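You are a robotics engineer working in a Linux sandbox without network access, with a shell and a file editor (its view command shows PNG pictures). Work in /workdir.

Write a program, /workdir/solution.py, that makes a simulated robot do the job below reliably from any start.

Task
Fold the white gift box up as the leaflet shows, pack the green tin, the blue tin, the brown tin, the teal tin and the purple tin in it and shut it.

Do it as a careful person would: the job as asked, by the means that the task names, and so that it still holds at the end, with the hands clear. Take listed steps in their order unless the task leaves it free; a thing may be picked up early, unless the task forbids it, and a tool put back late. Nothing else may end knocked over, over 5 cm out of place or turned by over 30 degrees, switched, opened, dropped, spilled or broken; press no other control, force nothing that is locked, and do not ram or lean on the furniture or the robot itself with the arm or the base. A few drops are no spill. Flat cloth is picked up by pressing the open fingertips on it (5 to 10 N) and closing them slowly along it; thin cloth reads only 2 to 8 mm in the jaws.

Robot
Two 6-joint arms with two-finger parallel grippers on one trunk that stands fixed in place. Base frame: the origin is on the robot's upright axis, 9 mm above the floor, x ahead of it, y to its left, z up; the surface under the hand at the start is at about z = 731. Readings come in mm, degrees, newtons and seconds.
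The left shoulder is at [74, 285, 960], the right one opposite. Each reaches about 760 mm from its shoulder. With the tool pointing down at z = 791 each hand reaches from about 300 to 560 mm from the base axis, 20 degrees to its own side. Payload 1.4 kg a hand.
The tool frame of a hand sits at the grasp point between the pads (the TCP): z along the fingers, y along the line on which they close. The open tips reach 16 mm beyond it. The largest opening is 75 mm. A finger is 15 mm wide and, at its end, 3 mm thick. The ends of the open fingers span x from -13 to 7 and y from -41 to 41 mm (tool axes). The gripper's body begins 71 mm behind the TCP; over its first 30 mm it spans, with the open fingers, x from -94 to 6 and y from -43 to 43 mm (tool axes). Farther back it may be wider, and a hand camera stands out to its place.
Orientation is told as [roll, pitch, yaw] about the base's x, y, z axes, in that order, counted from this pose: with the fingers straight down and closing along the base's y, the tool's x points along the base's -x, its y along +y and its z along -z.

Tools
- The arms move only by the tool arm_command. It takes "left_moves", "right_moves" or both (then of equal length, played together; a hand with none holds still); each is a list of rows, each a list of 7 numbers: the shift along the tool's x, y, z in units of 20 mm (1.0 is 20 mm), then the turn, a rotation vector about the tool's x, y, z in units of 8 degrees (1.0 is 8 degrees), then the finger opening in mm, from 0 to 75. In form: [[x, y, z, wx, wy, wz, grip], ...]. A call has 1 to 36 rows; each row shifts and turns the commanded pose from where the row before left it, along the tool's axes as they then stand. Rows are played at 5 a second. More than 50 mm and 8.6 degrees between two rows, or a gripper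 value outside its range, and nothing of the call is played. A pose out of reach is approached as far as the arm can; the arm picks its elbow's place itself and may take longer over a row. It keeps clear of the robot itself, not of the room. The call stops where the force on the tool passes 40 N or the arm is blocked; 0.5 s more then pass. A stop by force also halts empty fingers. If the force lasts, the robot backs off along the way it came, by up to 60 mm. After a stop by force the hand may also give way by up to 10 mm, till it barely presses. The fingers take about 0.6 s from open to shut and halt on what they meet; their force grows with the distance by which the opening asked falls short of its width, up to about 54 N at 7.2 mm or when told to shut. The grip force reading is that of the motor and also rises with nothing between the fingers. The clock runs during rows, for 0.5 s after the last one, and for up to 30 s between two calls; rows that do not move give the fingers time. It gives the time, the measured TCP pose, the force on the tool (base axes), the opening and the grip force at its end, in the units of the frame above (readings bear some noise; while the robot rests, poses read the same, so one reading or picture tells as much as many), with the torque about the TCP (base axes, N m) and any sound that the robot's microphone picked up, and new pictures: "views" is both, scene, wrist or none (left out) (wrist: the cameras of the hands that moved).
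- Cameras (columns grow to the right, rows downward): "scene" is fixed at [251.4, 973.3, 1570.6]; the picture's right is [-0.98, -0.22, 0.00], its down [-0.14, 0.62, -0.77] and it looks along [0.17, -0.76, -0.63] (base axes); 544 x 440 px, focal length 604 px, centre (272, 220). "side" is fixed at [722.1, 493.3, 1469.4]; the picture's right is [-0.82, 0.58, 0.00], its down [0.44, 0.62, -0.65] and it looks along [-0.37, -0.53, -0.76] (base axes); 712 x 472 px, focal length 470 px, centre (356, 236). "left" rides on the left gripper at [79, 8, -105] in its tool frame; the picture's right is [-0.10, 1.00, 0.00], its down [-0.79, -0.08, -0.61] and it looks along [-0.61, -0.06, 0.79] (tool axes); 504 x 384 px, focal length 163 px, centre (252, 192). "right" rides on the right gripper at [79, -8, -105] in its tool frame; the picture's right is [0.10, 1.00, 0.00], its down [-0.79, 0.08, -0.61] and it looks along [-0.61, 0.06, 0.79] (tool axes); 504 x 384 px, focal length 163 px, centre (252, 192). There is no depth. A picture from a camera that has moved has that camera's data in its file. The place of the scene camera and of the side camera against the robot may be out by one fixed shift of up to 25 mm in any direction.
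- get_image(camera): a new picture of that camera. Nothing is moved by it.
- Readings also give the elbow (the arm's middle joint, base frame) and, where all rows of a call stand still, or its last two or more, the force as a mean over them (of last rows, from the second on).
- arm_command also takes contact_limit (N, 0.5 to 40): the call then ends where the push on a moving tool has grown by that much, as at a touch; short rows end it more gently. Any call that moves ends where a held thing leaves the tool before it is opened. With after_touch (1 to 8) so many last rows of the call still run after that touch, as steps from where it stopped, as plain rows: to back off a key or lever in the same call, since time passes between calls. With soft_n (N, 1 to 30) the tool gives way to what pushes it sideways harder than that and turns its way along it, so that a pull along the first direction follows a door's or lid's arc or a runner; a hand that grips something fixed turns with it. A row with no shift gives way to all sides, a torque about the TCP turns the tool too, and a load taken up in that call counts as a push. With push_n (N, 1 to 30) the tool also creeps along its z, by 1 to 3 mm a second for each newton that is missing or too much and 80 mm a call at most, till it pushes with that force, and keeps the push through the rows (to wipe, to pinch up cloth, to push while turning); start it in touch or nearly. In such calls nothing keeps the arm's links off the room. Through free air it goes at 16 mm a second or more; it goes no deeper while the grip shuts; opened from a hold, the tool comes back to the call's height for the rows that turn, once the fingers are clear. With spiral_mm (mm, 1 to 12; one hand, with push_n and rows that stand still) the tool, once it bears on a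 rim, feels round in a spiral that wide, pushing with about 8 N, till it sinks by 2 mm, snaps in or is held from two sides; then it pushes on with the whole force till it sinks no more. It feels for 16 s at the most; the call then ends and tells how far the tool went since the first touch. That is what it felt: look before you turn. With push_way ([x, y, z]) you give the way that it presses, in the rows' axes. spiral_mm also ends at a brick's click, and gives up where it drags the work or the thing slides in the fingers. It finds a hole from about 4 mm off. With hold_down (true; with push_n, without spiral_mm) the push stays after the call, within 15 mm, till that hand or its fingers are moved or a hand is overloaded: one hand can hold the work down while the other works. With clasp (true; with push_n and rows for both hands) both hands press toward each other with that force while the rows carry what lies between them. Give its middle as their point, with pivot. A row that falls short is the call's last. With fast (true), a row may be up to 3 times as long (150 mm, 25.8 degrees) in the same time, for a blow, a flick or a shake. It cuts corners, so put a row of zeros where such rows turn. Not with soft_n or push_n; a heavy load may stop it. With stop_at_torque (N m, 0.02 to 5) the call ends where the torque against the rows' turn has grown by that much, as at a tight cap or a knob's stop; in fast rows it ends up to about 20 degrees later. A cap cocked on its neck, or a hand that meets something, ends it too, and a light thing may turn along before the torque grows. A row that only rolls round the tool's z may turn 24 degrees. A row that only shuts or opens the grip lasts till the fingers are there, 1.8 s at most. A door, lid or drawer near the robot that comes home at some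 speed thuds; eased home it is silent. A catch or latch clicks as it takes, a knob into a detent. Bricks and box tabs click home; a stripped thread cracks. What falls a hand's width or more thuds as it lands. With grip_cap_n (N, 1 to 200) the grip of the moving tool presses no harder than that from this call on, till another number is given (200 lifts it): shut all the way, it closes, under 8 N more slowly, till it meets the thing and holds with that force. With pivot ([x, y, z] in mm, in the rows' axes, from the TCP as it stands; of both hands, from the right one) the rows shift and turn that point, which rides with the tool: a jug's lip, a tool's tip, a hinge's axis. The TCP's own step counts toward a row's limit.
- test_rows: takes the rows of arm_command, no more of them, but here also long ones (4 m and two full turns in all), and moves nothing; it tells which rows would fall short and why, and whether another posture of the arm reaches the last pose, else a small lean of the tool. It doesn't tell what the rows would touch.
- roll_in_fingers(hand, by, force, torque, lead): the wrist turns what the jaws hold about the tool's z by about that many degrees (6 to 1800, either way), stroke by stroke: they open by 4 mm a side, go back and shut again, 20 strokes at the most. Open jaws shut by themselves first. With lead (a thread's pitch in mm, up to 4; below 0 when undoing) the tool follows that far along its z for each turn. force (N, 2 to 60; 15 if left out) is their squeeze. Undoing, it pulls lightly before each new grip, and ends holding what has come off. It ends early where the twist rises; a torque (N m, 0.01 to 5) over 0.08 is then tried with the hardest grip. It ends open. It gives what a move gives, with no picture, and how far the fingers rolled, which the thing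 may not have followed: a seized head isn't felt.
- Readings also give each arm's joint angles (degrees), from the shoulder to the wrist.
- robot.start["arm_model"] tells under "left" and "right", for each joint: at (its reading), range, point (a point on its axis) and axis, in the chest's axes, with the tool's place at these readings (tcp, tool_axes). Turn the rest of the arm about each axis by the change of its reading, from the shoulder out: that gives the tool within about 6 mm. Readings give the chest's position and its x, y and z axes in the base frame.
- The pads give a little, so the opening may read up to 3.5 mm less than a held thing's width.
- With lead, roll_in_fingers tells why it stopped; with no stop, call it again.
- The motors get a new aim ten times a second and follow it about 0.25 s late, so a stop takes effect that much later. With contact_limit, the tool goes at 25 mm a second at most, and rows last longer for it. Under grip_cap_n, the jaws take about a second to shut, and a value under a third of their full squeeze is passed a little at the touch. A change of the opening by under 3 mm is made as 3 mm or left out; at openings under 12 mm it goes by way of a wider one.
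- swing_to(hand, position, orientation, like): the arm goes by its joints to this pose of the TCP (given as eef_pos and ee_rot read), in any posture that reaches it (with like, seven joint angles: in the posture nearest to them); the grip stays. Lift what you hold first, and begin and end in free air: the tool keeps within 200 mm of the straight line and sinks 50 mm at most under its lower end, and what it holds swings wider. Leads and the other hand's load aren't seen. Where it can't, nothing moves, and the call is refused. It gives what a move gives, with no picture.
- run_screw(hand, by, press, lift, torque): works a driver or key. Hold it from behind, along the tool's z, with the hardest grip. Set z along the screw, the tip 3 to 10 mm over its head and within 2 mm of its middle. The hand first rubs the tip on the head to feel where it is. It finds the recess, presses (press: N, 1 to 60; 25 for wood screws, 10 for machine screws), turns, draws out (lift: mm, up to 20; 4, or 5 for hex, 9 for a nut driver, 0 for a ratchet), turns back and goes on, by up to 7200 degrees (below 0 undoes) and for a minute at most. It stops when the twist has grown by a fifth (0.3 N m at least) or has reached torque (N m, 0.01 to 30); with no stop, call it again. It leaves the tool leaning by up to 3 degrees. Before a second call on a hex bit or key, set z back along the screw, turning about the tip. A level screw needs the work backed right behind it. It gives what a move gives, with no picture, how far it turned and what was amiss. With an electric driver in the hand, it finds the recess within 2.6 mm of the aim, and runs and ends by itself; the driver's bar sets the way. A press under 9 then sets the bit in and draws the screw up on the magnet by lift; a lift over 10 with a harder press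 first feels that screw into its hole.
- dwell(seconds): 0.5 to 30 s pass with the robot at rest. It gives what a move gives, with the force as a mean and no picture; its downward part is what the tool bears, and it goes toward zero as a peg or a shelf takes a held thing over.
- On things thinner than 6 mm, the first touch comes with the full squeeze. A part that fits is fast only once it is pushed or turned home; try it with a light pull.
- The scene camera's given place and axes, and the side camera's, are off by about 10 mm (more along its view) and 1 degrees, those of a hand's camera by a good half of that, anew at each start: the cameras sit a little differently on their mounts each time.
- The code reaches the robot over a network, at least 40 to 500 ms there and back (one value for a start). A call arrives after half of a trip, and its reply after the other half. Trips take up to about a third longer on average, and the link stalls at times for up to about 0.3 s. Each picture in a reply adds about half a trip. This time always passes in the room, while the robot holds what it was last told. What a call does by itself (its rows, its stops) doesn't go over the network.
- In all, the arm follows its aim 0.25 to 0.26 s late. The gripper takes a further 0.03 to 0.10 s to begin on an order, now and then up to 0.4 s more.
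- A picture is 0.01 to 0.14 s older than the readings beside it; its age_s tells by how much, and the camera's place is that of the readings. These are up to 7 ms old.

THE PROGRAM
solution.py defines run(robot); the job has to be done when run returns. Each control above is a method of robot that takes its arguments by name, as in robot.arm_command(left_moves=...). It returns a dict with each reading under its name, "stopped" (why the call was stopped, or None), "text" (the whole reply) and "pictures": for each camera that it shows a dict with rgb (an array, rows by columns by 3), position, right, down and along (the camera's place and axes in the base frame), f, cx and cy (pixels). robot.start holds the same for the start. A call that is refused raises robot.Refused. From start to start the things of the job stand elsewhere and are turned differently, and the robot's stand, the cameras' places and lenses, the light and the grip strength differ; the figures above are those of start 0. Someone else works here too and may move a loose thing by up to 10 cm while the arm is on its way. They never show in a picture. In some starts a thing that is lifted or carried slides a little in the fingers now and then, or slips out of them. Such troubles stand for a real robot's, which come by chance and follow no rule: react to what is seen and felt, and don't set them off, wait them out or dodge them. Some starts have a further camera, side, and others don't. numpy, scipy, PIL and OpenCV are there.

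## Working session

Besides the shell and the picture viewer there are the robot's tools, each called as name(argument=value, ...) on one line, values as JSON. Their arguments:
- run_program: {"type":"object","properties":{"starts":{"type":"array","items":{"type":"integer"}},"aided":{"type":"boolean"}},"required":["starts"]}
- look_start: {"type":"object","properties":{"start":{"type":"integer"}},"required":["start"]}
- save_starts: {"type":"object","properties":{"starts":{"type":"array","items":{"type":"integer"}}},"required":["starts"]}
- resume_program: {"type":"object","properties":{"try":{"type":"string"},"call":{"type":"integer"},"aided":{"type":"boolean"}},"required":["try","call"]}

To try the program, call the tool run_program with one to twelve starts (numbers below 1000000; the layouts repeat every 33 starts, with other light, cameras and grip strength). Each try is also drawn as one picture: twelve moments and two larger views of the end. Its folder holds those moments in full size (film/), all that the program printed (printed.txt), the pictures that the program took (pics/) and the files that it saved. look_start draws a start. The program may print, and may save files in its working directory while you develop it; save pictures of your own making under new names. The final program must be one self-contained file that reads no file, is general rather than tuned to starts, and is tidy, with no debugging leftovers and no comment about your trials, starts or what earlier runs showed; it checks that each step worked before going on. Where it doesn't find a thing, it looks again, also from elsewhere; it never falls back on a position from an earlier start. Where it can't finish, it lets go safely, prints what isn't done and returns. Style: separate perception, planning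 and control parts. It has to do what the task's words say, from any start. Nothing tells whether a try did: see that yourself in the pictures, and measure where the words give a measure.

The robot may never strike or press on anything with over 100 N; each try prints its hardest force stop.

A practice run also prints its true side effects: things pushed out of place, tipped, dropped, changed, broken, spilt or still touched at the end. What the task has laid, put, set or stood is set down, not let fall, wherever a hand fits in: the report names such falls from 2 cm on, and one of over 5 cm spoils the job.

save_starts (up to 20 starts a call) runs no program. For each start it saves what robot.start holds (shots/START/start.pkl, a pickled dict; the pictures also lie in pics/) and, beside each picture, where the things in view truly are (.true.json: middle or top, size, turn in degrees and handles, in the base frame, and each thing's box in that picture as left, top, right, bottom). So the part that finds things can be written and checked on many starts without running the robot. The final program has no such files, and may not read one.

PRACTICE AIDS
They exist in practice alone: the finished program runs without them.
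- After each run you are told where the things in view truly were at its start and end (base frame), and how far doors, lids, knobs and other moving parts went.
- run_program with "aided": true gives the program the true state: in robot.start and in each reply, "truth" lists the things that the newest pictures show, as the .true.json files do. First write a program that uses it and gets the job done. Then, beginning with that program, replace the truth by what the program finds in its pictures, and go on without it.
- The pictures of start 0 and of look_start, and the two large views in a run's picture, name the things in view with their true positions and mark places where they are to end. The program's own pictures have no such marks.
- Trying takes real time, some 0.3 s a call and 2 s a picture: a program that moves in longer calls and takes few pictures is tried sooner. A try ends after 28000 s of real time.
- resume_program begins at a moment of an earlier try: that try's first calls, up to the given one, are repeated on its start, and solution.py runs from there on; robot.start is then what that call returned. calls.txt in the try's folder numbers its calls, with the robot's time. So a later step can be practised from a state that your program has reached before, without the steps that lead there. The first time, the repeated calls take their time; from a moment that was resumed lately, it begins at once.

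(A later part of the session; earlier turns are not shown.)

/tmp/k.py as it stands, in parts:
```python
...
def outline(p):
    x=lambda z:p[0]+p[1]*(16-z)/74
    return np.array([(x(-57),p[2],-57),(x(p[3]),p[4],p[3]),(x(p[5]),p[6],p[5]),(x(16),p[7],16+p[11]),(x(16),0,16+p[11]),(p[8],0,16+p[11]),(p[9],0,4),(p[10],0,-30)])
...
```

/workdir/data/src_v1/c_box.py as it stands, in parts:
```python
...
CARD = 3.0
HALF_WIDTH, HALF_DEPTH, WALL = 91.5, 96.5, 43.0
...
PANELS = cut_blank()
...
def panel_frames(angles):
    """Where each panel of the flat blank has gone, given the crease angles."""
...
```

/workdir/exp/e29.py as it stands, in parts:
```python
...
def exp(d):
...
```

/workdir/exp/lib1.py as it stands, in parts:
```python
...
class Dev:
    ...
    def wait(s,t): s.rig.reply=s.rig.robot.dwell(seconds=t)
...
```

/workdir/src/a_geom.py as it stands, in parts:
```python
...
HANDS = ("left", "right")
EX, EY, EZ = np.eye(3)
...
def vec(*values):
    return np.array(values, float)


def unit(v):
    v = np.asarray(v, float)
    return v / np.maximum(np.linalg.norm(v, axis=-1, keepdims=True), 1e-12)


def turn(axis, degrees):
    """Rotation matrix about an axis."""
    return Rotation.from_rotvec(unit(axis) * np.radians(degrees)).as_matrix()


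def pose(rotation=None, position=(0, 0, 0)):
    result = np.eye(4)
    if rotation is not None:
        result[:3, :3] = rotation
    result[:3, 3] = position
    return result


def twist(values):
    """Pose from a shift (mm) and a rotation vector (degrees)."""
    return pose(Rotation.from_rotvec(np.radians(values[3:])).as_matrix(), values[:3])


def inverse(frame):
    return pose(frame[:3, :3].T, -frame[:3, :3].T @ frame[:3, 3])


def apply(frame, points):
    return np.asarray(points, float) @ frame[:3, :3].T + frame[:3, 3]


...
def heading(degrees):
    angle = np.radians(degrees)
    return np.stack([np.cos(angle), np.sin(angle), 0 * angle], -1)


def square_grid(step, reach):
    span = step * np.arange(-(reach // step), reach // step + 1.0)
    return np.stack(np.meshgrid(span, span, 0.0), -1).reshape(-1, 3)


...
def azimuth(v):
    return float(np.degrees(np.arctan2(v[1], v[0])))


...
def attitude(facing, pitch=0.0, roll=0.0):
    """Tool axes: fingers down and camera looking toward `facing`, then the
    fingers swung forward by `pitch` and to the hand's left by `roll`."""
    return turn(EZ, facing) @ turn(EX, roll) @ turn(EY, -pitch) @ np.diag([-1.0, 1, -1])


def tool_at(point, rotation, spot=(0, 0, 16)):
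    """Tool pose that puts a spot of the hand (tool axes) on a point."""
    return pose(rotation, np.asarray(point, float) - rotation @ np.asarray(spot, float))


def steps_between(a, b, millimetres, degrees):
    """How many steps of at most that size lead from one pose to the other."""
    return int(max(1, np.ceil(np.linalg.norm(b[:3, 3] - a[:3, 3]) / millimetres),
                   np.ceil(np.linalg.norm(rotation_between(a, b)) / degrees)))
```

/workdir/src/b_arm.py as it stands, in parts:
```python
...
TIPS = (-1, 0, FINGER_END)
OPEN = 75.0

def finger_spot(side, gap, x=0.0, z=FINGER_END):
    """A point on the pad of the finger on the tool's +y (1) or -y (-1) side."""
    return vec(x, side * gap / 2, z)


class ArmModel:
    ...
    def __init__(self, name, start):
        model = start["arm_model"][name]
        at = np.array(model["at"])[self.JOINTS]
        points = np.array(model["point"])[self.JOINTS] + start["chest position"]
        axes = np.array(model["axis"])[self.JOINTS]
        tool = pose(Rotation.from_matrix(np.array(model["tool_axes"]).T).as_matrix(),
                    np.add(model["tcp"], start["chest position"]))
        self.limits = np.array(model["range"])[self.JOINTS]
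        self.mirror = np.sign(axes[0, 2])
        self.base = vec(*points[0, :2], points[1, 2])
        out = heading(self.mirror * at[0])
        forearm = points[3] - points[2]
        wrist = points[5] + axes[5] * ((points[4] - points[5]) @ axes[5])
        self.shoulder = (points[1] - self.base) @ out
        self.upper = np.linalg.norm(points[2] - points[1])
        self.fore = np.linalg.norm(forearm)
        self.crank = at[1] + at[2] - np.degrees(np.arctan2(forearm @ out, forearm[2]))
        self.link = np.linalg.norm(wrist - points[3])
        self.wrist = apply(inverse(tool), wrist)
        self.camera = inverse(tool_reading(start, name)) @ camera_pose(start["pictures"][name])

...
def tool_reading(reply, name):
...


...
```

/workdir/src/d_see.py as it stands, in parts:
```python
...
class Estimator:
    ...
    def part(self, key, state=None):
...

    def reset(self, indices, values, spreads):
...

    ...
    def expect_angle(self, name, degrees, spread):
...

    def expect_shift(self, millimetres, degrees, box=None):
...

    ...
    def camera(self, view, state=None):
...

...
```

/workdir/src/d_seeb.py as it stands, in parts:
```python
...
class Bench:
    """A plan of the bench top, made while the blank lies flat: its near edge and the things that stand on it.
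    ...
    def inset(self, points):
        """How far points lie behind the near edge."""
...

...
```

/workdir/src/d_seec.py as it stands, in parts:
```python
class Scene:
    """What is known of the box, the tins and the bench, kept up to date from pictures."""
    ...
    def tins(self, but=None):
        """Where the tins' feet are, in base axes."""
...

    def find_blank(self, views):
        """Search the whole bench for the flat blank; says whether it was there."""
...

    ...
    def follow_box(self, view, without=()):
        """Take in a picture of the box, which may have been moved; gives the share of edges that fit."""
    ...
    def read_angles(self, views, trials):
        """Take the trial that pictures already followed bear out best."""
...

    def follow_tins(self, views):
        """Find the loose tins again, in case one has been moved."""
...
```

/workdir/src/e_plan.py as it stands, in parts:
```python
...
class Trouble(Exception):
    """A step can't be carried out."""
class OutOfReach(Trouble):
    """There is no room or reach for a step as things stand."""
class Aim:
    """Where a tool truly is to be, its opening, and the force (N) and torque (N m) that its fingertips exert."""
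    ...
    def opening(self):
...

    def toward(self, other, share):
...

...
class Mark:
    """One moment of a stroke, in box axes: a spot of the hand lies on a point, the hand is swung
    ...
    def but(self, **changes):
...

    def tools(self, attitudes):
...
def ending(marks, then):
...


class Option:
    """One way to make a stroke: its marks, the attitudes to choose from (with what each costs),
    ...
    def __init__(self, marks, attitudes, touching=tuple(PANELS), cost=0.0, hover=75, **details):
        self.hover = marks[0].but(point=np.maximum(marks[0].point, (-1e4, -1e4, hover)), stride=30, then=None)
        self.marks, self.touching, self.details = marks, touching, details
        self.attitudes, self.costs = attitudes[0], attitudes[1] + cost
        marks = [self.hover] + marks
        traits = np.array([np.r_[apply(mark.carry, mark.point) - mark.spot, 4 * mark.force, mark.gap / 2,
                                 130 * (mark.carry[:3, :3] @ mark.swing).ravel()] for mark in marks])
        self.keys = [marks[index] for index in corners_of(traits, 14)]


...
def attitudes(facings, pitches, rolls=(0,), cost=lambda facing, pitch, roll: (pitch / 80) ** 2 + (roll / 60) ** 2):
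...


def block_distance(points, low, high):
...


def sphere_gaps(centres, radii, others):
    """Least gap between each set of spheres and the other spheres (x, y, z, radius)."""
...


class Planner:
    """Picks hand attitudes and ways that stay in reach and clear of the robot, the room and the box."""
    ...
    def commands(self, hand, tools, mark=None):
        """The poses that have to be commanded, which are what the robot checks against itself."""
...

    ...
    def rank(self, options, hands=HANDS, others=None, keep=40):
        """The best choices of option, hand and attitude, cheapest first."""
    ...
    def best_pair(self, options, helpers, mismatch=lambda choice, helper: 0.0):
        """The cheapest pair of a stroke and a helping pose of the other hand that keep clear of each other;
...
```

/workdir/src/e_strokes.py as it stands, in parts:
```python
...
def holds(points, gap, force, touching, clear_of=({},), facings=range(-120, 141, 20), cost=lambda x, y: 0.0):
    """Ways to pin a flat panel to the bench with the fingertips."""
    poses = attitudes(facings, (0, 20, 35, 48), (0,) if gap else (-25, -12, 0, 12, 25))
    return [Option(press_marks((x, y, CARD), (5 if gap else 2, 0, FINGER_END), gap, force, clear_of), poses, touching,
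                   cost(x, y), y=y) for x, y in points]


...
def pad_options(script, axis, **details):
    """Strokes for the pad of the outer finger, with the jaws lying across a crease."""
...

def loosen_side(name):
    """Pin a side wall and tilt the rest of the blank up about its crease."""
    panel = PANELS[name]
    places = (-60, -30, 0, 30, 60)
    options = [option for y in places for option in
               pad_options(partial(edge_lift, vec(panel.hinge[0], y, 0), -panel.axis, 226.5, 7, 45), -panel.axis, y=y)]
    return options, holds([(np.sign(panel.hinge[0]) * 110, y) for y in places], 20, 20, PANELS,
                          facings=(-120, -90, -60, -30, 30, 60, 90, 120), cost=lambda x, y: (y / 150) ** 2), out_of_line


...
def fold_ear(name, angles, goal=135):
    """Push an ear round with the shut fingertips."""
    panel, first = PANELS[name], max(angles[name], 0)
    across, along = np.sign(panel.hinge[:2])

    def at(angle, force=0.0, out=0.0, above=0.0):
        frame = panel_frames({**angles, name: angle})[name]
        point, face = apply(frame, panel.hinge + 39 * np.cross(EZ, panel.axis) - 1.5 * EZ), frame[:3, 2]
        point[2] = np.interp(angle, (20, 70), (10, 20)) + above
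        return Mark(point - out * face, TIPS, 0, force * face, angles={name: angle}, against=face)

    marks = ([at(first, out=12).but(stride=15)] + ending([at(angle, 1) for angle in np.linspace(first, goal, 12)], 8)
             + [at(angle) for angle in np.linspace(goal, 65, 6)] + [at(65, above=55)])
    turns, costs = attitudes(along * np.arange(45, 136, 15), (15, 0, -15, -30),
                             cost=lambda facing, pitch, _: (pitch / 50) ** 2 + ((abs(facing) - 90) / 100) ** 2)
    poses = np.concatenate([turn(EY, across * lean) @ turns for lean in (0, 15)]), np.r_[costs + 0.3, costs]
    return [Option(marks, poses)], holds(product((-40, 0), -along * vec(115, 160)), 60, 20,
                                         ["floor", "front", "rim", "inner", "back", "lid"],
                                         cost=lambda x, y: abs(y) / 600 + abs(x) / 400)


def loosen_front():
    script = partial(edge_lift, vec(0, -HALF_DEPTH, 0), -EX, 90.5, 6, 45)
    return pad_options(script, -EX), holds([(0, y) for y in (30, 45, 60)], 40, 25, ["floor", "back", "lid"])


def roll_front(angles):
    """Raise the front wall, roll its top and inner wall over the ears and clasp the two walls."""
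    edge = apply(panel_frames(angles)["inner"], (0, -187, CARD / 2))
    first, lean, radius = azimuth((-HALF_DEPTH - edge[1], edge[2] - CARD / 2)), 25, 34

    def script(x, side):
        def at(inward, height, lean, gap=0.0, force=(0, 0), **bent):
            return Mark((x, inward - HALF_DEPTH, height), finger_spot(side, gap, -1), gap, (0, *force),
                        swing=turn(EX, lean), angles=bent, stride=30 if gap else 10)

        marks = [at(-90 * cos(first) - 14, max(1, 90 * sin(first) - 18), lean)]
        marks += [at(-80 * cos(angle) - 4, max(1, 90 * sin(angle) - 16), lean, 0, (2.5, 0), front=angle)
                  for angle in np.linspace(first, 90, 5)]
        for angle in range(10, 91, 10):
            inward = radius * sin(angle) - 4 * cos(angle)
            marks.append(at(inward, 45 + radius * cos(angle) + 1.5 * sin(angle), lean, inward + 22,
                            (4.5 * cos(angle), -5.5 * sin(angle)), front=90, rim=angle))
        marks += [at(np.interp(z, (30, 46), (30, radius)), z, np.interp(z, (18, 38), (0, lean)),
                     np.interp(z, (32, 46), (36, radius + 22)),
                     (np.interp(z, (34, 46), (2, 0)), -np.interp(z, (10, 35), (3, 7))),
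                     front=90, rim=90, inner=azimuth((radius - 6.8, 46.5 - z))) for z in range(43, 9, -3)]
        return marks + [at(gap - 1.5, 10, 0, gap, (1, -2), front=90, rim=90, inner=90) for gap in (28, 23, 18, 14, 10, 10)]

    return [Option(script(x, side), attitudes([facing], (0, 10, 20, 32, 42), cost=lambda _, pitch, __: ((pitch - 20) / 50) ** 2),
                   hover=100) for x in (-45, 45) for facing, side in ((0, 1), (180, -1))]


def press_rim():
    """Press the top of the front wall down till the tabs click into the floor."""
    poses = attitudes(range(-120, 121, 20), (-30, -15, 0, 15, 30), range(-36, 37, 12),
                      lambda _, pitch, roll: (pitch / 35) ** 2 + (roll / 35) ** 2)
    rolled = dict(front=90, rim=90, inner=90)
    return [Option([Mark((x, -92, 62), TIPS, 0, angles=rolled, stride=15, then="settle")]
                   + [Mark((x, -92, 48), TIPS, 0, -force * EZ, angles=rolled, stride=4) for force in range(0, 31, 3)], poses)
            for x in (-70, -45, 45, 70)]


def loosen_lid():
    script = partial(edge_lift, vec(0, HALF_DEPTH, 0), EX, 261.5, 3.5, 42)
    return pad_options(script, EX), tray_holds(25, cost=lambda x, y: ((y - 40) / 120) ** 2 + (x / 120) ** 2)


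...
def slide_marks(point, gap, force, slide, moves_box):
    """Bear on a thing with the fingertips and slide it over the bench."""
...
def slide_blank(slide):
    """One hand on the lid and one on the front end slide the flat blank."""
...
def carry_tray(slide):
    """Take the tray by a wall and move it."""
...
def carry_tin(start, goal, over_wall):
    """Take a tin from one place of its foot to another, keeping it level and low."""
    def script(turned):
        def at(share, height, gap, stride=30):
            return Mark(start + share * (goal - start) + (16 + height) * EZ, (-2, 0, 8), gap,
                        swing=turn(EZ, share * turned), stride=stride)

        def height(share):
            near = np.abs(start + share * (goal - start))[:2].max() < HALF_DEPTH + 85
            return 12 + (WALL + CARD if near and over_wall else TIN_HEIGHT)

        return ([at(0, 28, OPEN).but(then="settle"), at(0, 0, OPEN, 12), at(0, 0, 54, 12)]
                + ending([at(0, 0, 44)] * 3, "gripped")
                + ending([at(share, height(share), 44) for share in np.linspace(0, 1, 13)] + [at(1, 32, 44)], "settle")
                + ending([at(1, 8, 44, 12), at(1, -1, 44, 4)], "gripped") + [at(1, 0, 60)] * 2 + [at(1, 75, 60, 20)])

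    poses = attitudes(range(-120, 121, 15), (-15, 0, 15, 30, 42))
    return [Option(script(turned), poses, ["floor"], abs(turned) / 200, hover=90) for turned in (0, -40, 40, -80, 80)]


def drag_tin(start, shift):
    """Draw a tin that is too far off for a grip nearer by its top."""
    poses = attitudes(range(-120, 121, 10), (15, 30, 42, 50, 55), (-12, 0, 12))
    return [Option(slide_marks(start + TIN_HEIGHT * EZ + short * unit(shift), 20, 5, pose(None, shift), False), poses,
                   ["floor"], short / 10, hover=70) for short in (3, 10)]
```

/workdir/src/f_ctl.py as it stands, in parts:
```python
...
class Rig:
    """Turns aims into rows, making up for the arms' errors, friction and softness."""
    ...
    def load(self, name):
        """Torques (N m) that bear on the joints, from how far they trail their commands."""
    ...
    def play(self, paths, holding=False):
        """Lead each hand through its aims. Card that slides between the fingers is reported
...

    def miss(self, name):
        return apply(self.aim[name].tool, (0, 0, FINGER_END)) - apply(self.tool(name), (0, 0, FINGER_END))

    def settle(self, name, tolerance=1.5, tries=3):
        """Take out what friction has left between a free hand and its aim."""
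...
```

```bash
cd /workdir && cat > src/e_tsteps.py <<'EOF'


# The order of the folds, and where the box and the tins have to be for them.

class Step:
    """One fold: its strokes, the angles that it should leave (the first must reach `least`),
    the angles to try when reading them, and a place (x, y, yaw) of the box that suits the arms."""

    def __init__(self, label, strokes, leaves, least, scans, suits):
        self.label, self.strokes, self.leaves, self.least, self.scans, self.suits = label, strokes, leaves, least, scans, suits

    def done(self, angles):
        return angles[next(iter(self.leaves))] >= self.least


def scan(name, first, last, step=2):
    return [{name: angle} for angle in np.arange(first, last, step)]


def lid_scan(backs, lids):
    return [dict(back=back, lid=slope - back) for back in backs for slope in np.arange(0, 186, 1.5)
            if lids[0] <= slope - back <= lids[1]]


def folding_steps():
    tray, lid, wings, last = (400, 70, 8), (400, 130, 5), (400, 20, 42), (400, 30, 0)
    sides, ears = ("side+", "side-"), ("front ear+", "front ear-", "back ear+", "back ear-")
    standing, locked = lid_scan(range(0, 71, 5), (0, 45)), {name: 90 for name in (*sides, *ears[:2])}
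    fronts = [dict(rim=rim, front=front, inner=inner) for rim, front, inner in
              [(85, 90, 95), *product((0, 20, 40), range(0, 90, 5), (0, 35, 70))]]
    return [
        *[Step(f"loosening {name}", partial(loosen_side, name), {name: 14}, 6, [scan(name, 0, 40)], tray) for name in sides],
        *[Step(f"raising {name}", partial(raise_side, name), {name: 83}, 68, [scan(name, 0, 116)], tray) for name in sides],
        *[Step(f"folding {name}", partial(fold_ear, name), {name: 78}, 55, [scan(name, -12, 120, 3)], tray) for name in ears],
        Step("loosening the front wall", loosen_front, {"front": 10}, 5, [scan("front", 0, 30, 1)], tray),
        Step("locking the front wall", roll_front, {**fronts[0], **locked}, 70, [fronts], tray),
        Step("loosening the lid", loosen_lid, {"lid": 10}, 5, [scan("lid", 0, 30, 1)], lid),
        Step("raising the back wall", raise_back, {"back": 42, "lid": 20}, 22, [standing], lid),
        *[Step(f"folding {name}", partial(fold_wing, name), {name: 93, "back": 35, "lid": 20}, 78,
               [standing, scan(name, -12, 130, 3), standing], wings) for name in ("wing+", "wing-")],
        Step("folding the flap", fold_flap, {"flap": 65, "back": 33, "lid": 20}, 42,
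             [standing, scan("flap", -12, 110, 3), standing], last),
        Step("shutting the lid", shut_lid, {"lid": 91, "back": 89, "flap": 88, "wing+": 90, "wing-": 90}, 84,
             [lid_scan(range(29, 90, 5), (10, 94))], last)]


def step_cost(planner, step):
    try:
        choice, _, cost = planner.best_pair(*step.strokes(planner.angles))
        return max(cost, rim_press(planner, choice).cost) if step.strokes is roll_front else cost
    except OutOfReach:
        return 14.0


def rim_press(planner, clasp):
    other, tool = other_hand(clasp.hand), planner.box @ clasp.marks[-1].tools(clasp.attitude)
    spheres = planner.spheres(clasp.hand, planner.commands(clasp.hand, tool), tool)
    return planner.best(press_rim(), [other], {other: spheres})


def box_body(edges, angles):
    """Points all over the box, in its own axes."""
    frames = panel_frames(angles)
    rims = [apply(frame, edges.points[edges.panel == index][::4]) for index, frame in enumerate(frames.values())]
    return np.vstack(rims + [apply(frames[name], PANELS[name].outline.mean(0) + square_grid(50, 50)) for name in ("floor", "lid")])


def placed(places, points):
    """Points of the box at each of several places (x, y, z, yaw)."""
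    ahead, left = heading(places[:, 3:]), heading(places[:, 3:] + 90)
    return places[:, None, :3] + points[:, :1] * ahead + points[:, 1:2] * left + points[:, 2:] * EZ


def better_place(scene, steps):
    """A place of the box where these steps can be made, above all the first. Gives its pose,
    the tins that are in the way, and the points that they have to keep clear of."""
    estimator, bench, colours = scene.estimator, scene.bench, list(scene.loose)
    here, angles = estimator.part("place"), estimator.angles()
    places = here + np.array(list(product(range(-180, 181, 20), range(-300, 301, 25), [0], range(-72, 73, 8))))
    unsuited = (((places[:, [0, 1, 3]] - steps[0].suits) / (60, 110, 17)) ** 2).sum(1)
    places, unsuited = places[unsuited < 9], unsuited[unsuited < 9]
    body = box_body(estimator.edges, angles)
    fingers = vec(0, -205 if angles["front"] < 45 else -135, 0) + np.outer((-45, 0, 45), EX)

    def gaps(at, points):
        points = placed(at, points)
        room = np.minimum(bench.room(points), block_distance(points, *Planner.TRUNK[0]) - 10).min(1)
        return np.column_stack([room] + [np.linalg.norm(points - scene.loose[colour], axis=-1).min(1) - TIN_RADIUS
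                                         for colour in colours])

    shares = np.linspace(0, 1, 7)
    on_the_way = np.min([gaps(here + share * (places - here), body) for share in shares[1:]], 0)
    blocked = on_the_way < np.minimum(10, gaps(here[None], body) - 3)
    blocked[:, 1:] |= gaps(places, fingers)[:, 1:] < 10
    on_bench = bench.inset(placed(places, square_grid(85, 85))).min(1) > 0
    effort = 0.8 * blocked[:, 1:].sum(1) + np.linalg.norm((places - here) / (300, 300, 1, 120), axis=1)
    order, best = np.where(on_bench & ~blocked[:, 0], unsuited + 1.5 * effort, np.inf), (np.inf, None)
    for tried in range(40):
        index = order.argmin()
        if np.isinf(order[index]) or best[0] < 0.8 + 0.2 * tried:
            break
        box, bent, total = pose(turn(EZ, places[index, 3]), places[index, :3]), angles, effort[index]
        staying = [scene.loose[colour] for colour, moved in zip(colours, blocked[index, 1:]) if not moved]
        for step, weight in zip(steps, [3] + [0.5] * len(steps)):
            if total < best[0]:
                total += weight * max(0, step_cost(Planner(estimator, bench, staying, box, bent), step) - EASY)
                bent = {**bent, **step.leaves}
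        if total < best[0]:
            try:
                total += max(0, box_move(Planner(estimator, bench, staying), box)[2] - EASY)
                best = min(best, (total, index))
            except OutOfReach:
                pass
        order += 2 * np.exp(-(((places - places[index]) / (30, 50, 1, 11)) ** 2).sum(1))
        order[index] = np.inf
    if best[1] is None:
        raise OutOfReach("there is no better place for the box")
    goal = places[best[1]]
    swept = np.vstack([*placed(here + np.outer(shares, goal - here), body), *placed(goal[None], fingers)])
    return pose(turn(EZ, goal[3]), goal[:3]), [colour for colour, moved in zip(colours, blocked[best[1], 1:]) if moved], swept


def box_move(planner, goal):
    """The strokes of one hand, or of both, that bring the box to a pose, and their cost."""
    slide = inverse(planner.box) @ goal
    if planner.angles["rim"] < 70:
        return planner.best_pair(*slide_blank(slide))
    choice = planner.best(carry_tray(slide))
    return choice, None, choice.cost


def tin_parking(scene, colour, swept, near):
    """A stroke that sets a tin down on a free spot near a point, clear of the swept points."""
    bench, planner = scene.bench, Planner(scene.estimator, scene.bench, scene.tins(colour))
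    spots = apply(bench.frame, square_grid(20, 600))
    spots = spots[(bench.inset(spots) > 40) & (bench.room(spots) > 42) & (spots[:, 0] > 220)]
    spots = spots[np.argsort(np.linalg.norm(spots - near, axis=1))]
    to_box = inverse(planner.box)
    for points, room in ((swept * (1, 1, 0), 60), (np.reshape(scene.tins(), (-1, 3)) * (1, 1, 0), 72)):
        spots = spots[np.linalg.norm(spots[:, None] * (1, 1, 0) - points, axis=-1).min(1) > room]
    while len(spots):
        choices = planner.rank(carry_tin(*apply(to_box, [scene.loose[colour], spots[0]]), planner.angles["side+"] > 45), keep=1)
        if choices and choices[0].cost < FAIR:
            return choices[0]
        spots = spots[np.linalg.norm(spots - spots[0], axis=1) > 50]
    raise OutOfReach(f"there is nowhere to put the {colour} tin")


def tin_drag(scene, colour):
    """A stroke that draws a tin toward the robot over bare bench."""
    planner, start, options = Planner(scene.estimator, scene.bench, scene.tins(colour)), scene.loose[colour], []
    hindrances = np.vstack([planner.tins, np.c_[apply(planner.box, square_grid(48, 96)), np.full(25, 15)]])
    for direction, length in product(range(105, 256, 15), (40, 80, 130)):
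        shift = length * heading(direction)
        way = start + np.outer(np.linspace(0, 1, 9), shift)
        room = np.minimum(scene.bench.room(way), sphere_gaps(way[:, None], vec(0), hindrances))
        if room.min() > min(TIN_RADIUS + 8, room[0] - 3):
            gain = np.subtract(*[min(np.linalg.norm((end - arm.base)[:2]) for arm in planner.arms.values()) for end in way[[0, -1]]])
            options += drag_tin(apply(inverse(planner.box), start), shift @ planner.box[:3, :3], (130 - gain) / 60)
    return planner.best(options)


def tin_packing(scene, colour):
    """A stroke that sets a tin on one of the five spots of the floor, or None."""
    planner = Planner(scene.estimator, scene.bench, scene.tins(colour))
    spots = [spot for spot in TIN_SPOTS if all(np.linalg.norm(spot - taken) > 55 for taken in scene.packed.values())]
    start = apply(inverse(planner.box), scene.loose[colour])
    choices = planner.rank([option for spot in spots for option in carry_tin(start, spot, True)], keep=1)
    return min((choice for choice in choices if choice.cost < FAIR), default=None,
               key=lambda choice: choice.cost + (choice.goal[0] + choice.goal[1] / 2) / 150)


def lookouts(planner, target, spots):
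    """Options that put the fingertips on one of these spots (base axes, the first preferred)
    with a point in clear view of the hand's camera."""
    options, to_box = [], inverse(planner.box)
    for spot in spots:
        sight = target - spot
        facing, pitch = azimuth(sight), np.clip(azimuth((120 - sight[2], np.hypot(*sight[:2]) + 80)) - 25, 0, 30)
        poses = attitudes(facing * vec(1, 0.7, 0.3), pitch * vec(1, 0.5, 0),
                          cost=lambda f, p, _: abs(f - facing) / 80 + (pitch - p) / 40)
        options.append(Option([Mark(apply(to_box, spot), TIPS, OPEN, swing=to_box[:3, :3])], poses, (),
                              np.linalg.norm(spot - spots[0]) / 150))
    return options


def resting_spots(hand, level):
    side = 1 if hand == "left" else -1
    return [vec(x, side * y + 20, level + height) for x, y, height in product((330, 270, 390), (390, 460, 310), (240, 330))]


TIN_SPOTS = [vec(x, y + 2, CARD) for x, y in ((0, 0), *product((-45, 45), (-45, 45)))]
EASY, FAIR = 2.2, 3.2
EOF
cat > src/g_job.py <<'EOF'


class Job:
    """Makes the strokes one after another and checks what each has done."""

    ATTEMPTS = 4

    def __init__(self, robot):
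        self.rig, self.cameras = Rig(robot), list(robot.start["pictures"])
        self.estimator = self.rig.estimator
        self.scene, self.steps = Scene(self.estimator), folding_steps()
        self.engaged, self.doing = [], "looking for the box"

    def run(self):
        self.survey()
        for step in self.steps[:-1]:
            self.fold(step)
        self.pack()
        self.fold(self.steps[-1])

    # Looking

    def planner(self, but=None):
        return Planner(self.estimator, self.scene.bench, self.scene.tins(but))

    def look(self, cameras, without=()):
        views = [self.rig.view(camera) for camera in cameras]
        for view in views:
            self.scene.follow_box(view, without)
        return views

    def survey(self):
        for facing in (0, 35, -35):
            if facing:
                self.rig.play({hand: [Aim(tool_at(apply(self.rig.tool(hand), TIPS), attitude(facing, 15), TIPS), OPEN)]
                               for hand in HANDS[:1]})
            views = [self.rig.view(camera) for camera in self.cameras]
            if self.scene.find_blank(views):
                break
        else:
            raise Trouble("the box is nowhere to be seen")
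        self.scene.survey(views)
        for along in ((190, -200), (40, -340)):
            for hand, offset in zip(HANDS, along):
                self.look_over(hand, apply(self.estimator.box(), offset * EY))
            self.scene.survey([self.rig.view(hand) for hand in HANDS])
        self.rest(*HANDS)
        self.scene.survey([self.rig.view(camera) for camera in self.cameras])

    def look_over(self, hand, point):
        """Bring a hand's camera to where it sees across the bench past a point."""
        across, planner = self.scene.bench.frame[:3, 0], self.planner()
        spots = [point + (x, y, height) for height, x, y in product((210, 290), (-30, 30, -90), (0, -70, 70, -140))]
        self.go_to(planner.best(lookouts(planner, point + 190 * across, spots), [hand], self.others()))

    def check(self, step, views):
        """Read off the pictures which angles a step has left."""
        views = views + self.look(self.cameras, step.scans[0][0])
        for trials in step.scans:
            self.scene.read_angles(views, trials)
        for view in views[-len(self.cameras):]:
            self.scene.follow_box(view)
        self.scene.follow_tins(views[-len(self.cameras):])

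    # Moving

    def others(self):
        planner = self.planner()
        return {other_hand(hand): planner.spheres(hand, self.rig.commanded[hand], self.rig.tool(hand)) for hand in HANDS}

    def go_to(self, choice):
        hand, aim = choice.hand, choice.hover.aim(choice.attitude).placed(self.estimator.box())
        now = self.rig.aim[hand]
        if steps_between(now.tool, aim.tool, 20, 6) > 1:
            way = self.planner().way(hand, now.tool, aim.tool, max(aim.gap, now.gap), self.others()[hand])
            self.rig.play({hand: [Aim(tool, aim.gap) for tool in way[2::3]] + [aim]})

    def rest(self, *hands):
        for hand in hands:
            planner = self.planner()
            target = apply(planner.box, (0, 90 if hand == "left" else -60, 0))
            self.go_to(planner.best(lookouts(planner, target, resting_spots(hand, planner.box[2, 3])), [hand], self.others()))

    def approach(self, choice, without=()):
        """Go to where a stroke begins and make sure that the box is still where it was planned for."""
        before = self.estimator.box()
        self.go_to(choice)
        view = self.look([choice.hand], without)[0]
        if steps_between(before, self.estimator.box(), 25, 8) > 1:
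            raise Trouble("the box has moved")
        return view

    def follow(self, choice, helper=None, partner=None, holding=False):
        """Lead a hand through its marks. A helper braces against its push; a partner moves along with it."""
        box, rig, paths = self.estimator.box(), self.rig, {}
        movers, braced = [choice] + [partner] * bool(partner), helper and rig.aim[helper.hand]
        self.engaged += movers
        for marks in zip(*[[mover.hover] + mover.marks for mover in movers]):
            aims, mark = {mover.hand: mark.aim(mover.attitude).placed(box) for mover, mark in zip(movers, marks)}, marks[0]
            if helper:
                push = aims[choice.hand].force * (1, 1, 0)
                aims[helper.hand] = Aim(braced.tool, braced.gap, braced.force - push / 2 if mark.support else -push)
            for hand, aim in aims.items():
                paths.setdefault(hand, []).append(aim)
            if mark.then:
                rig.play(paths, holding)
                paths = {}
                if mark.then == "settle":
                    rig.settle(choice.hand)
                elif mark.then != "gripped":
                    rig.wait(mark.then)
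                elif rig.gap(choice.hand) < aims[choice.hand].opening() + 0.8:
                    raise Trouble("there is nothing between the fingers")
        if paths:
            rig.play(paths)

    def let_go(self, choice):
        """Take the load off a hand where it is, then draw it away."""
        hand, rig = choice.hand, self.rig
        aim, tool = rig.aim[hand], rig.tool(hand)
        gap = min(OPEN, rig.gap(hand) + 16) if rig.gap(hand) > aim.opening() + 0.8 or 0 < aim.gap < 15 else aim.gap
        away = self.estimator.box()[:3, :3] @ choice.away if choice.away else -70 * tool[:3, 2]
        self.engaged.remove(choice)
        rig.play({hand: [aim.toward(Aim(tool, aim.gap, shut=aim.shut), share) for share in (0.4, 0.8, 1)]
                  + [Aim(tool, gap, stride=8), Aim(pose(None, away) @ tool, gap, stride=15)]})

    def clear_hands(self, *first):
        hands = list(first)
        for choice in self.engaged[::-1]:
            self.let_go(choice)
            hands.append(choice.hand)
        self.rest(*dict.fromkeys(hands + list(HANDS)))

    def perform(self, choice, **how):
        self.follow(choice, **how)
        self.engaged = [other for other in self.engaged if other is how.get("helper")]

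    # Folding

    def fold(self, step):
        self.doing = step.label
        for _ in range(self.ATTEMPTS):
            views = []
            try:
                self.make_room(step)
                views = self.make_strokes(step)
            except Trouble as trouble:
                print(f"{step.label}: {trouble}")
            self.estimator.expect_shift(4, 2)
            self.clear_hands()
            self.check(step, views)
            if step.done(self.estimator.angles()):
                return
        raise Trouble("the fold doesn't hold")

    def make_strokes(self, step):
        """Gives the picture that the working hand takes of its fold."""
        choice, helper, _ = self.planner().best_pair(*step.strokes(self.estimator.angles()))
        if hasattr(choice, "y"):
            choice.marks = choice.script(helper.y - choice.y)
        self.approach(helper)
        self.follow(helper)
        if step.strokes is shut_lid:
            self.expect(helper.marks[-1].angles, 6)
        self.approach(choice)
        if step.strokes is roll_front:
            self.follow(choice, helper)
            self.expect(step.leaves, 6)
            self.let_go(helper)
            choice = self.click_tabs(choice)
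        else:
            self.perform(choice, helper=helper)
            self.expect(step.leaves, 6)
        views = self.look([choice.hand], step.scans[0][0])
        self.rest(choice.hand)
        return views

    def expect(self, angles, spread):
        for name, angle in angles.items():
            self.estimator.expect_angle(name, angle, spread)

    def click_tabs(self, clasp):
        press = rim_press(self.planner(), clasp)
        self.approach(press, ["front"])
        self.perform(press, helper=clasp)
        return press

    def make_room(self, step):
        """Where a step is hard to make, move the box, and first the tins that are in its way."""
        alike = [later for later in self.steps[self.steps.index(step):] if later.suits == step.suits]
        if step_cost(self.planner(), step) < FAIR:
            return
        goal, colours, swept = better_place(self.scene, alike)
        for colour in colours:
            self.move_tin(colour, lambda: tin_parking(self.scene, colour, swept, self.scene.loose[colour]))
        for _ in range(3):
            if steps_between(self.estimator.box(), goal, 9, 3) == 1:
                return
            choice, partner, _ = box_move(self.planner(), goal)
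            for mover in filter(None, (choice, partner)):
                self.approach(mover)
            self.perform(choice, partner=partner)
            self.estimator.expect_shift(10, 4, goal)
            self.clear_hands(choice.hand)
            self.look(self.cameras)

    # Packing

    def move_tin(self, colour, plan):
        """Make a planned stroke on a tin once the hand's camera has seen it where the plan has it."""
        for _ in range(self.ATTEMPTS):
            choice = plan()
            self.rest(other_hand(choice.hand))
            view, expected = self.approach(choice), self.scene.loose[colour]
            place, score = find_tin(self.estimator, view, colour, expected, 130)
            if score < 0.5:
                break
            self.scene.loose[colour] = place
            if np.linalg.norm(place - expected) < 15:
                box = self.estimator.box()
                choice.marks = choice.script(apply(inverse(box), place))
                self.perform(choice, holding=True)
                self.scene.loose[colour] = apply(box, choice.goal)
                return choice
        raise Trouble(f"the {colour} tin isn't where it was")

    def pack(self):
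        scene = self.scene
        for _ in range(5 * self.ATTEMPTS):
            if len(scene.packed) == len(TIN_HUES):
                return self.clear_hands()
            box = self.estimator.box()
            colour = min(scene.loose, key=lambda name: np.linalg.norm(scene.loose[name] - apply(box, (-40, -150, 0))))
            self.doing = f"packing the {colour} tin"
            try:
                if tin_packing(scene, colour):
                    scene.packed[colour] = self.move_tin(colour, partial(tin_packing, scene, colour)).goal
                    del scene.loose[colour]
                else:
                    self.move_tin(colour, partial(tin_drag, scene, colour))
            except Trouble as trouble:
                print(f"{self.doing}: {trouble}")
                self.clear_hands()
                scene.follow_tins(self.look(self.cameras))
        raise Trouble("it can't be got into the box")


def run(robot):
    job = Job(robot)
    try:
        job.run()
    except (Trouble, robot.Refused) as trouble:
        print(f"Not done from {job.doing} on: {trouble}")
EOF
python3 - <<'EOF'
p='/workdir/src/e_strokes.py';s=open(p).read()
s=s.replace("def loosen_side(name):","def loosen_side(name, _):").replace("def loosen_lid():","def loosen_lid(_):")
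s=s.replace('''def loosen_front():
    script = partial(edge_lift, vec(0, -HALF_DEPTH, 0), -EX, 90.5, 6, 45)
    return pad_options(script, -EX), holds([(0, y) for y in (30, 45, 60)], 40, 25, ["floor", "back", "lid"])
''','''def floor_holds():
    return holds([(0, y) for y in (30, 45, 60)], 40, 25, ["floor", "back", "lid"])


def loosen_front(_):
    return pad_options(partial(edge_lift, vec(0, -HALF_DEPTH, 0), -EX, 90.5, 6, 45), -EX), floor_holds()
''')
s=s.replace("for facing, side in ((0, 1), (180, -1))]\n\n\ndef press_rim","for facing, side in ((0, 1), (180, -1))], floor_holds()\n\n\ndef press_rim")
a=s.index("    rolled = dict(front");b=s.index("def loosen_lid")
s=s[:a]+'''
    def script(x):
        def at(height, force=0.0, stride=4):
            return Mark((x, -92, height), TIPS, 0, -force * EZ, angles=dict(front=90, rim=90, inner=90), stride=stride)

        return ([at(60, stride=15).but(then="settle")] + ending([at(48, force) for force in np.arange(0, 30.1, 1.5)], 8)
                + [at(48, force) for force in (24, 18, 12, 6, 0)] + [at(100, stride=20)])

    return [Option(script(x), poses, hover=90) for x in (-70, -45, 45, 70)]


'''+s[b:]
s=s.replace("along * np.arange(45, 136, 15)","along * np.arange(15, 136, 15)")
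s=s.replace('''holds(product((-40, 0), -along * vec(115, 160)), 60, 20,
                                         ["floor", "front", "rim", "inner", "back", "lid"],
                                         cost=lambda x, y: abs(y) / 600 + abs(x) / 400)''','''holds(product((-40, 0), (-160, -115, 0, 115, 160)), 60, 16,
                                         ["floor", "front", "rim", "inner", "back", "lid"],
                                         cost=lambda x, y: abs(y + 115 * along) / 600 + abs(x) / 400)''')
s=s.replace("    def script(turned):\n","    def script(turned, start):\n")
s=s.replace('''[Option(script(turned), poses, ["floor"], abs(turned) / 200, hover=90) for turned''','''[Option(script(turned, start), poses, ["floor"], abs(turned) / 200, hover=90, goal=goal,
                   script=partial(script, turned)) for turned''')
a=s.index("def drag_tin")
s=s[:a]+'''def drag_tin(start, shift, cost):
    """Draw a tin that is too far off for a grip nearer by its top."""
    def script(short, start):
        return slide_marks(start + TIN_HEIGHT * EZ + short * unit(shift), 20, 5, pose(None, shift), False)

    poses = attitudes(range(-60, 61, 10), (15, 30, 42, 50, 55), (-12, 0, 12))
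    return [Option(script(short, start), poses, ["floor"], cost + short / 10, hover=60, goal=start + shift,
                   script=partial(script, short)) for short in (3, 10)]
'''
s=s.replace("cost(x, y), y=y) for","cost(x, y), y=y, away=(0, 0, 72)) for")
open(p,'w').write(s)
p='/workdir/src/e_plan.py';s=open(p).read()
s=s.replace("self.details = marks, touching, details",'self.details = marks, touching, {"away": None, **details}')
open(p,'w').write(s)
p='/workdir/src/f_ctl.py';s=open(p).read()
s=s.replace('''    def miss(self''','''    def wait(self, seconds):
        self.reply = self.robot.dwell(seconds=seconds)

    def miss(self''')
open(p,'w').write(s)
p='/workdir/src/b_arm.py';s=open(p).read()
s=s.replace('''def finger_spot(''','''def other_hand(hand):
    return HANDS[hand == "left"]


def finger_spot(''')
open(p,'w').write(s)
p='/workdir/src/g_job.py';s=open(p).read()
s=s.replace("self.engaged.remove(choice)","self.engaged = [other for other in self.engaged if other is not choice]")
open(p,'w').write(s)
EOF
cat > dry.py <<'EOF'
exec(open('/workdir/dev.py').read())
import traceback
class Fake:
    Refused=RuntimeError
    def __init__(s,n):
        s.start=pickle.load(open(f'/workdir/shots/{n}/start.pkl','rb'));s.n=s.rows=0
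        s.r={k:v for k,v in s.start.items() if k!='pictures'};s.r.update(text='time_s',stopped=None)
    def arm_command(s,**kw):
        s.r=dict(s.r);s.n+=1;s.rows+=len(kw.get('left_moves') or kw.get('right_moves'))
        for h in HANDS:
            T=tool_reading(s.r,h)
            for row in kw.get(h+'_moves',[]):
                assert np.linalg.norm(row[:3])<=2.5 and np.linalg.norm(row[3:6])<=8.6/8 and 0<=row[6]<=75
                T=T@twist(np.r_[np.multiply(row[:3],20),np.multiply(row[3:6],8)]);s.r[h+'_finger_gap']={0:1,44:49}.get(row[6],row[6])
            s.r[h+'_eef_pos']=T[:3,3];s.r[h+'_ee_rot']=Rotation.from_matrix(T[:3,:3]@np.diag([-1.,1,-1])).as_euler('xyz',degrees=True)
        return s.r
    def dwell(s,**k): return s.r
def fpr(c):
    e=Rotation.from_matrix(c.marks[-1].swing@c.attitude@np.diag([-1.,1,-1])).as_euler('ZXY',degrees=True);return f'{c.hand[0]}({e[0]:.0f},{-e[2]:.0f},{e[1]:.0f})'
def tight(c): return ''.join(f' {k}={v:.0f}' for k,v in c.least.items() if v<1)
class Dry(Job):
    def __init__(s,n):
        super().__init__(Fake(n));W=pickle.load(open(f'/workdir/data/W{n}.pkl','rb'));B=Bench.__new__(Bench);B.frame=W['frame'];B.distances=W['distances'].astype('f4')
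        E=s.estimator;b=W['box'];E.reset(E.blocks['place'],[*b[:3,3],azimuth(b[:3,0])],[1,1,1,1]);s.scene.bench=B;s.scene.loose=dict(zip(TIN_HUES,W['tins']));s.scene.follow_tins=lambda v:0;s.out=[];s.pics=0
    def survey(s):
        for along in ((190,-200),(40,-340)):
            for hand,offset in zip(HANDS,along): s.look_over(hand,apply(s.estimator.box(),offset*EY))
        s.rest(*HANDS)
    def look(s,cams,without=()): s.pics+=len(cams);return [None]*len(cams)
    def check(s,step,views): s.pics+=4
    def make_room(s,step):
        b=s.estimator.box();super().make_room(step)
        if not np.allclose(b,s.estimator.box()): s.out.append(f"[{step.label.split()[0][:3]} {next(iter(step.leaves))}>{s.estimator.part('place')[[0,1,3]].round().astype(int)}]")
    def follow(s,c,*a,**k):
        if hasattr(c,'goal') and not any(np.allclose(c.goal,x) for x in TIN_SPOTS): s.out.append(('drag' if c.marks[0].gap<70 else 'park')+f"{apply(s.estimator.box(),c.goal)[:2].round().astype(int)}")
        if min(c.least.values())<-1: s.out.append(f'<{s.doing} {fpr(c)}{tight(c)}>')
        super().follow(c,*a,**k)
def find_tin(E,view,colour,around,reach): return around,1
if __name__=='__main__':
  for n in map(int,sys.argv[1:]):
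    t=time.time();j=Dry(n);j.ATTEMPTS=2;pr=print;print=lambda x:j.out.append('!'+x) if '!'+x not in j.out else 0
    try: j.run();r='OK'
    except Trouble as e: r=f'FAIL {j.doing}'
    except Exception: r=traceback.format_exc()[-500:]
    print=pr;print(n,r,f'{time.time()-t:.0f}s',*j.out,flush=True)
    pickle.dump((j.estimator.state,j.scene.loose,j.scene.packed),open(f'/tmp/end{n}.pkl','wb'))
EOF
export OMP_NUM_THREADS=1 OPENBLAS_NUM_THREADS=1; (timeout 500 python3 dry.py 5 0 > /tmp/a.txt 2>&1 & timeout 500 python3 dry.py 6 8 > /tmp/b.txt 2>&1; wait); cat /tmp/a.txt /tmp/b.txt
```

```text
5 FAIL raising the back wall 33s [loc rim>[418  22  -2]]
0 FAIL raising the back wall 97s [loo side+>[391  87   7]] [loc rim>[431  87   7]] [rai back>[351 187  15]]
6 FAIL loosening the lid 40s park[408 -41] [loo side+>[388 224   7]]
8 FAIL raising the back wall 41s [fol back ear+>[475  73  13]]
```

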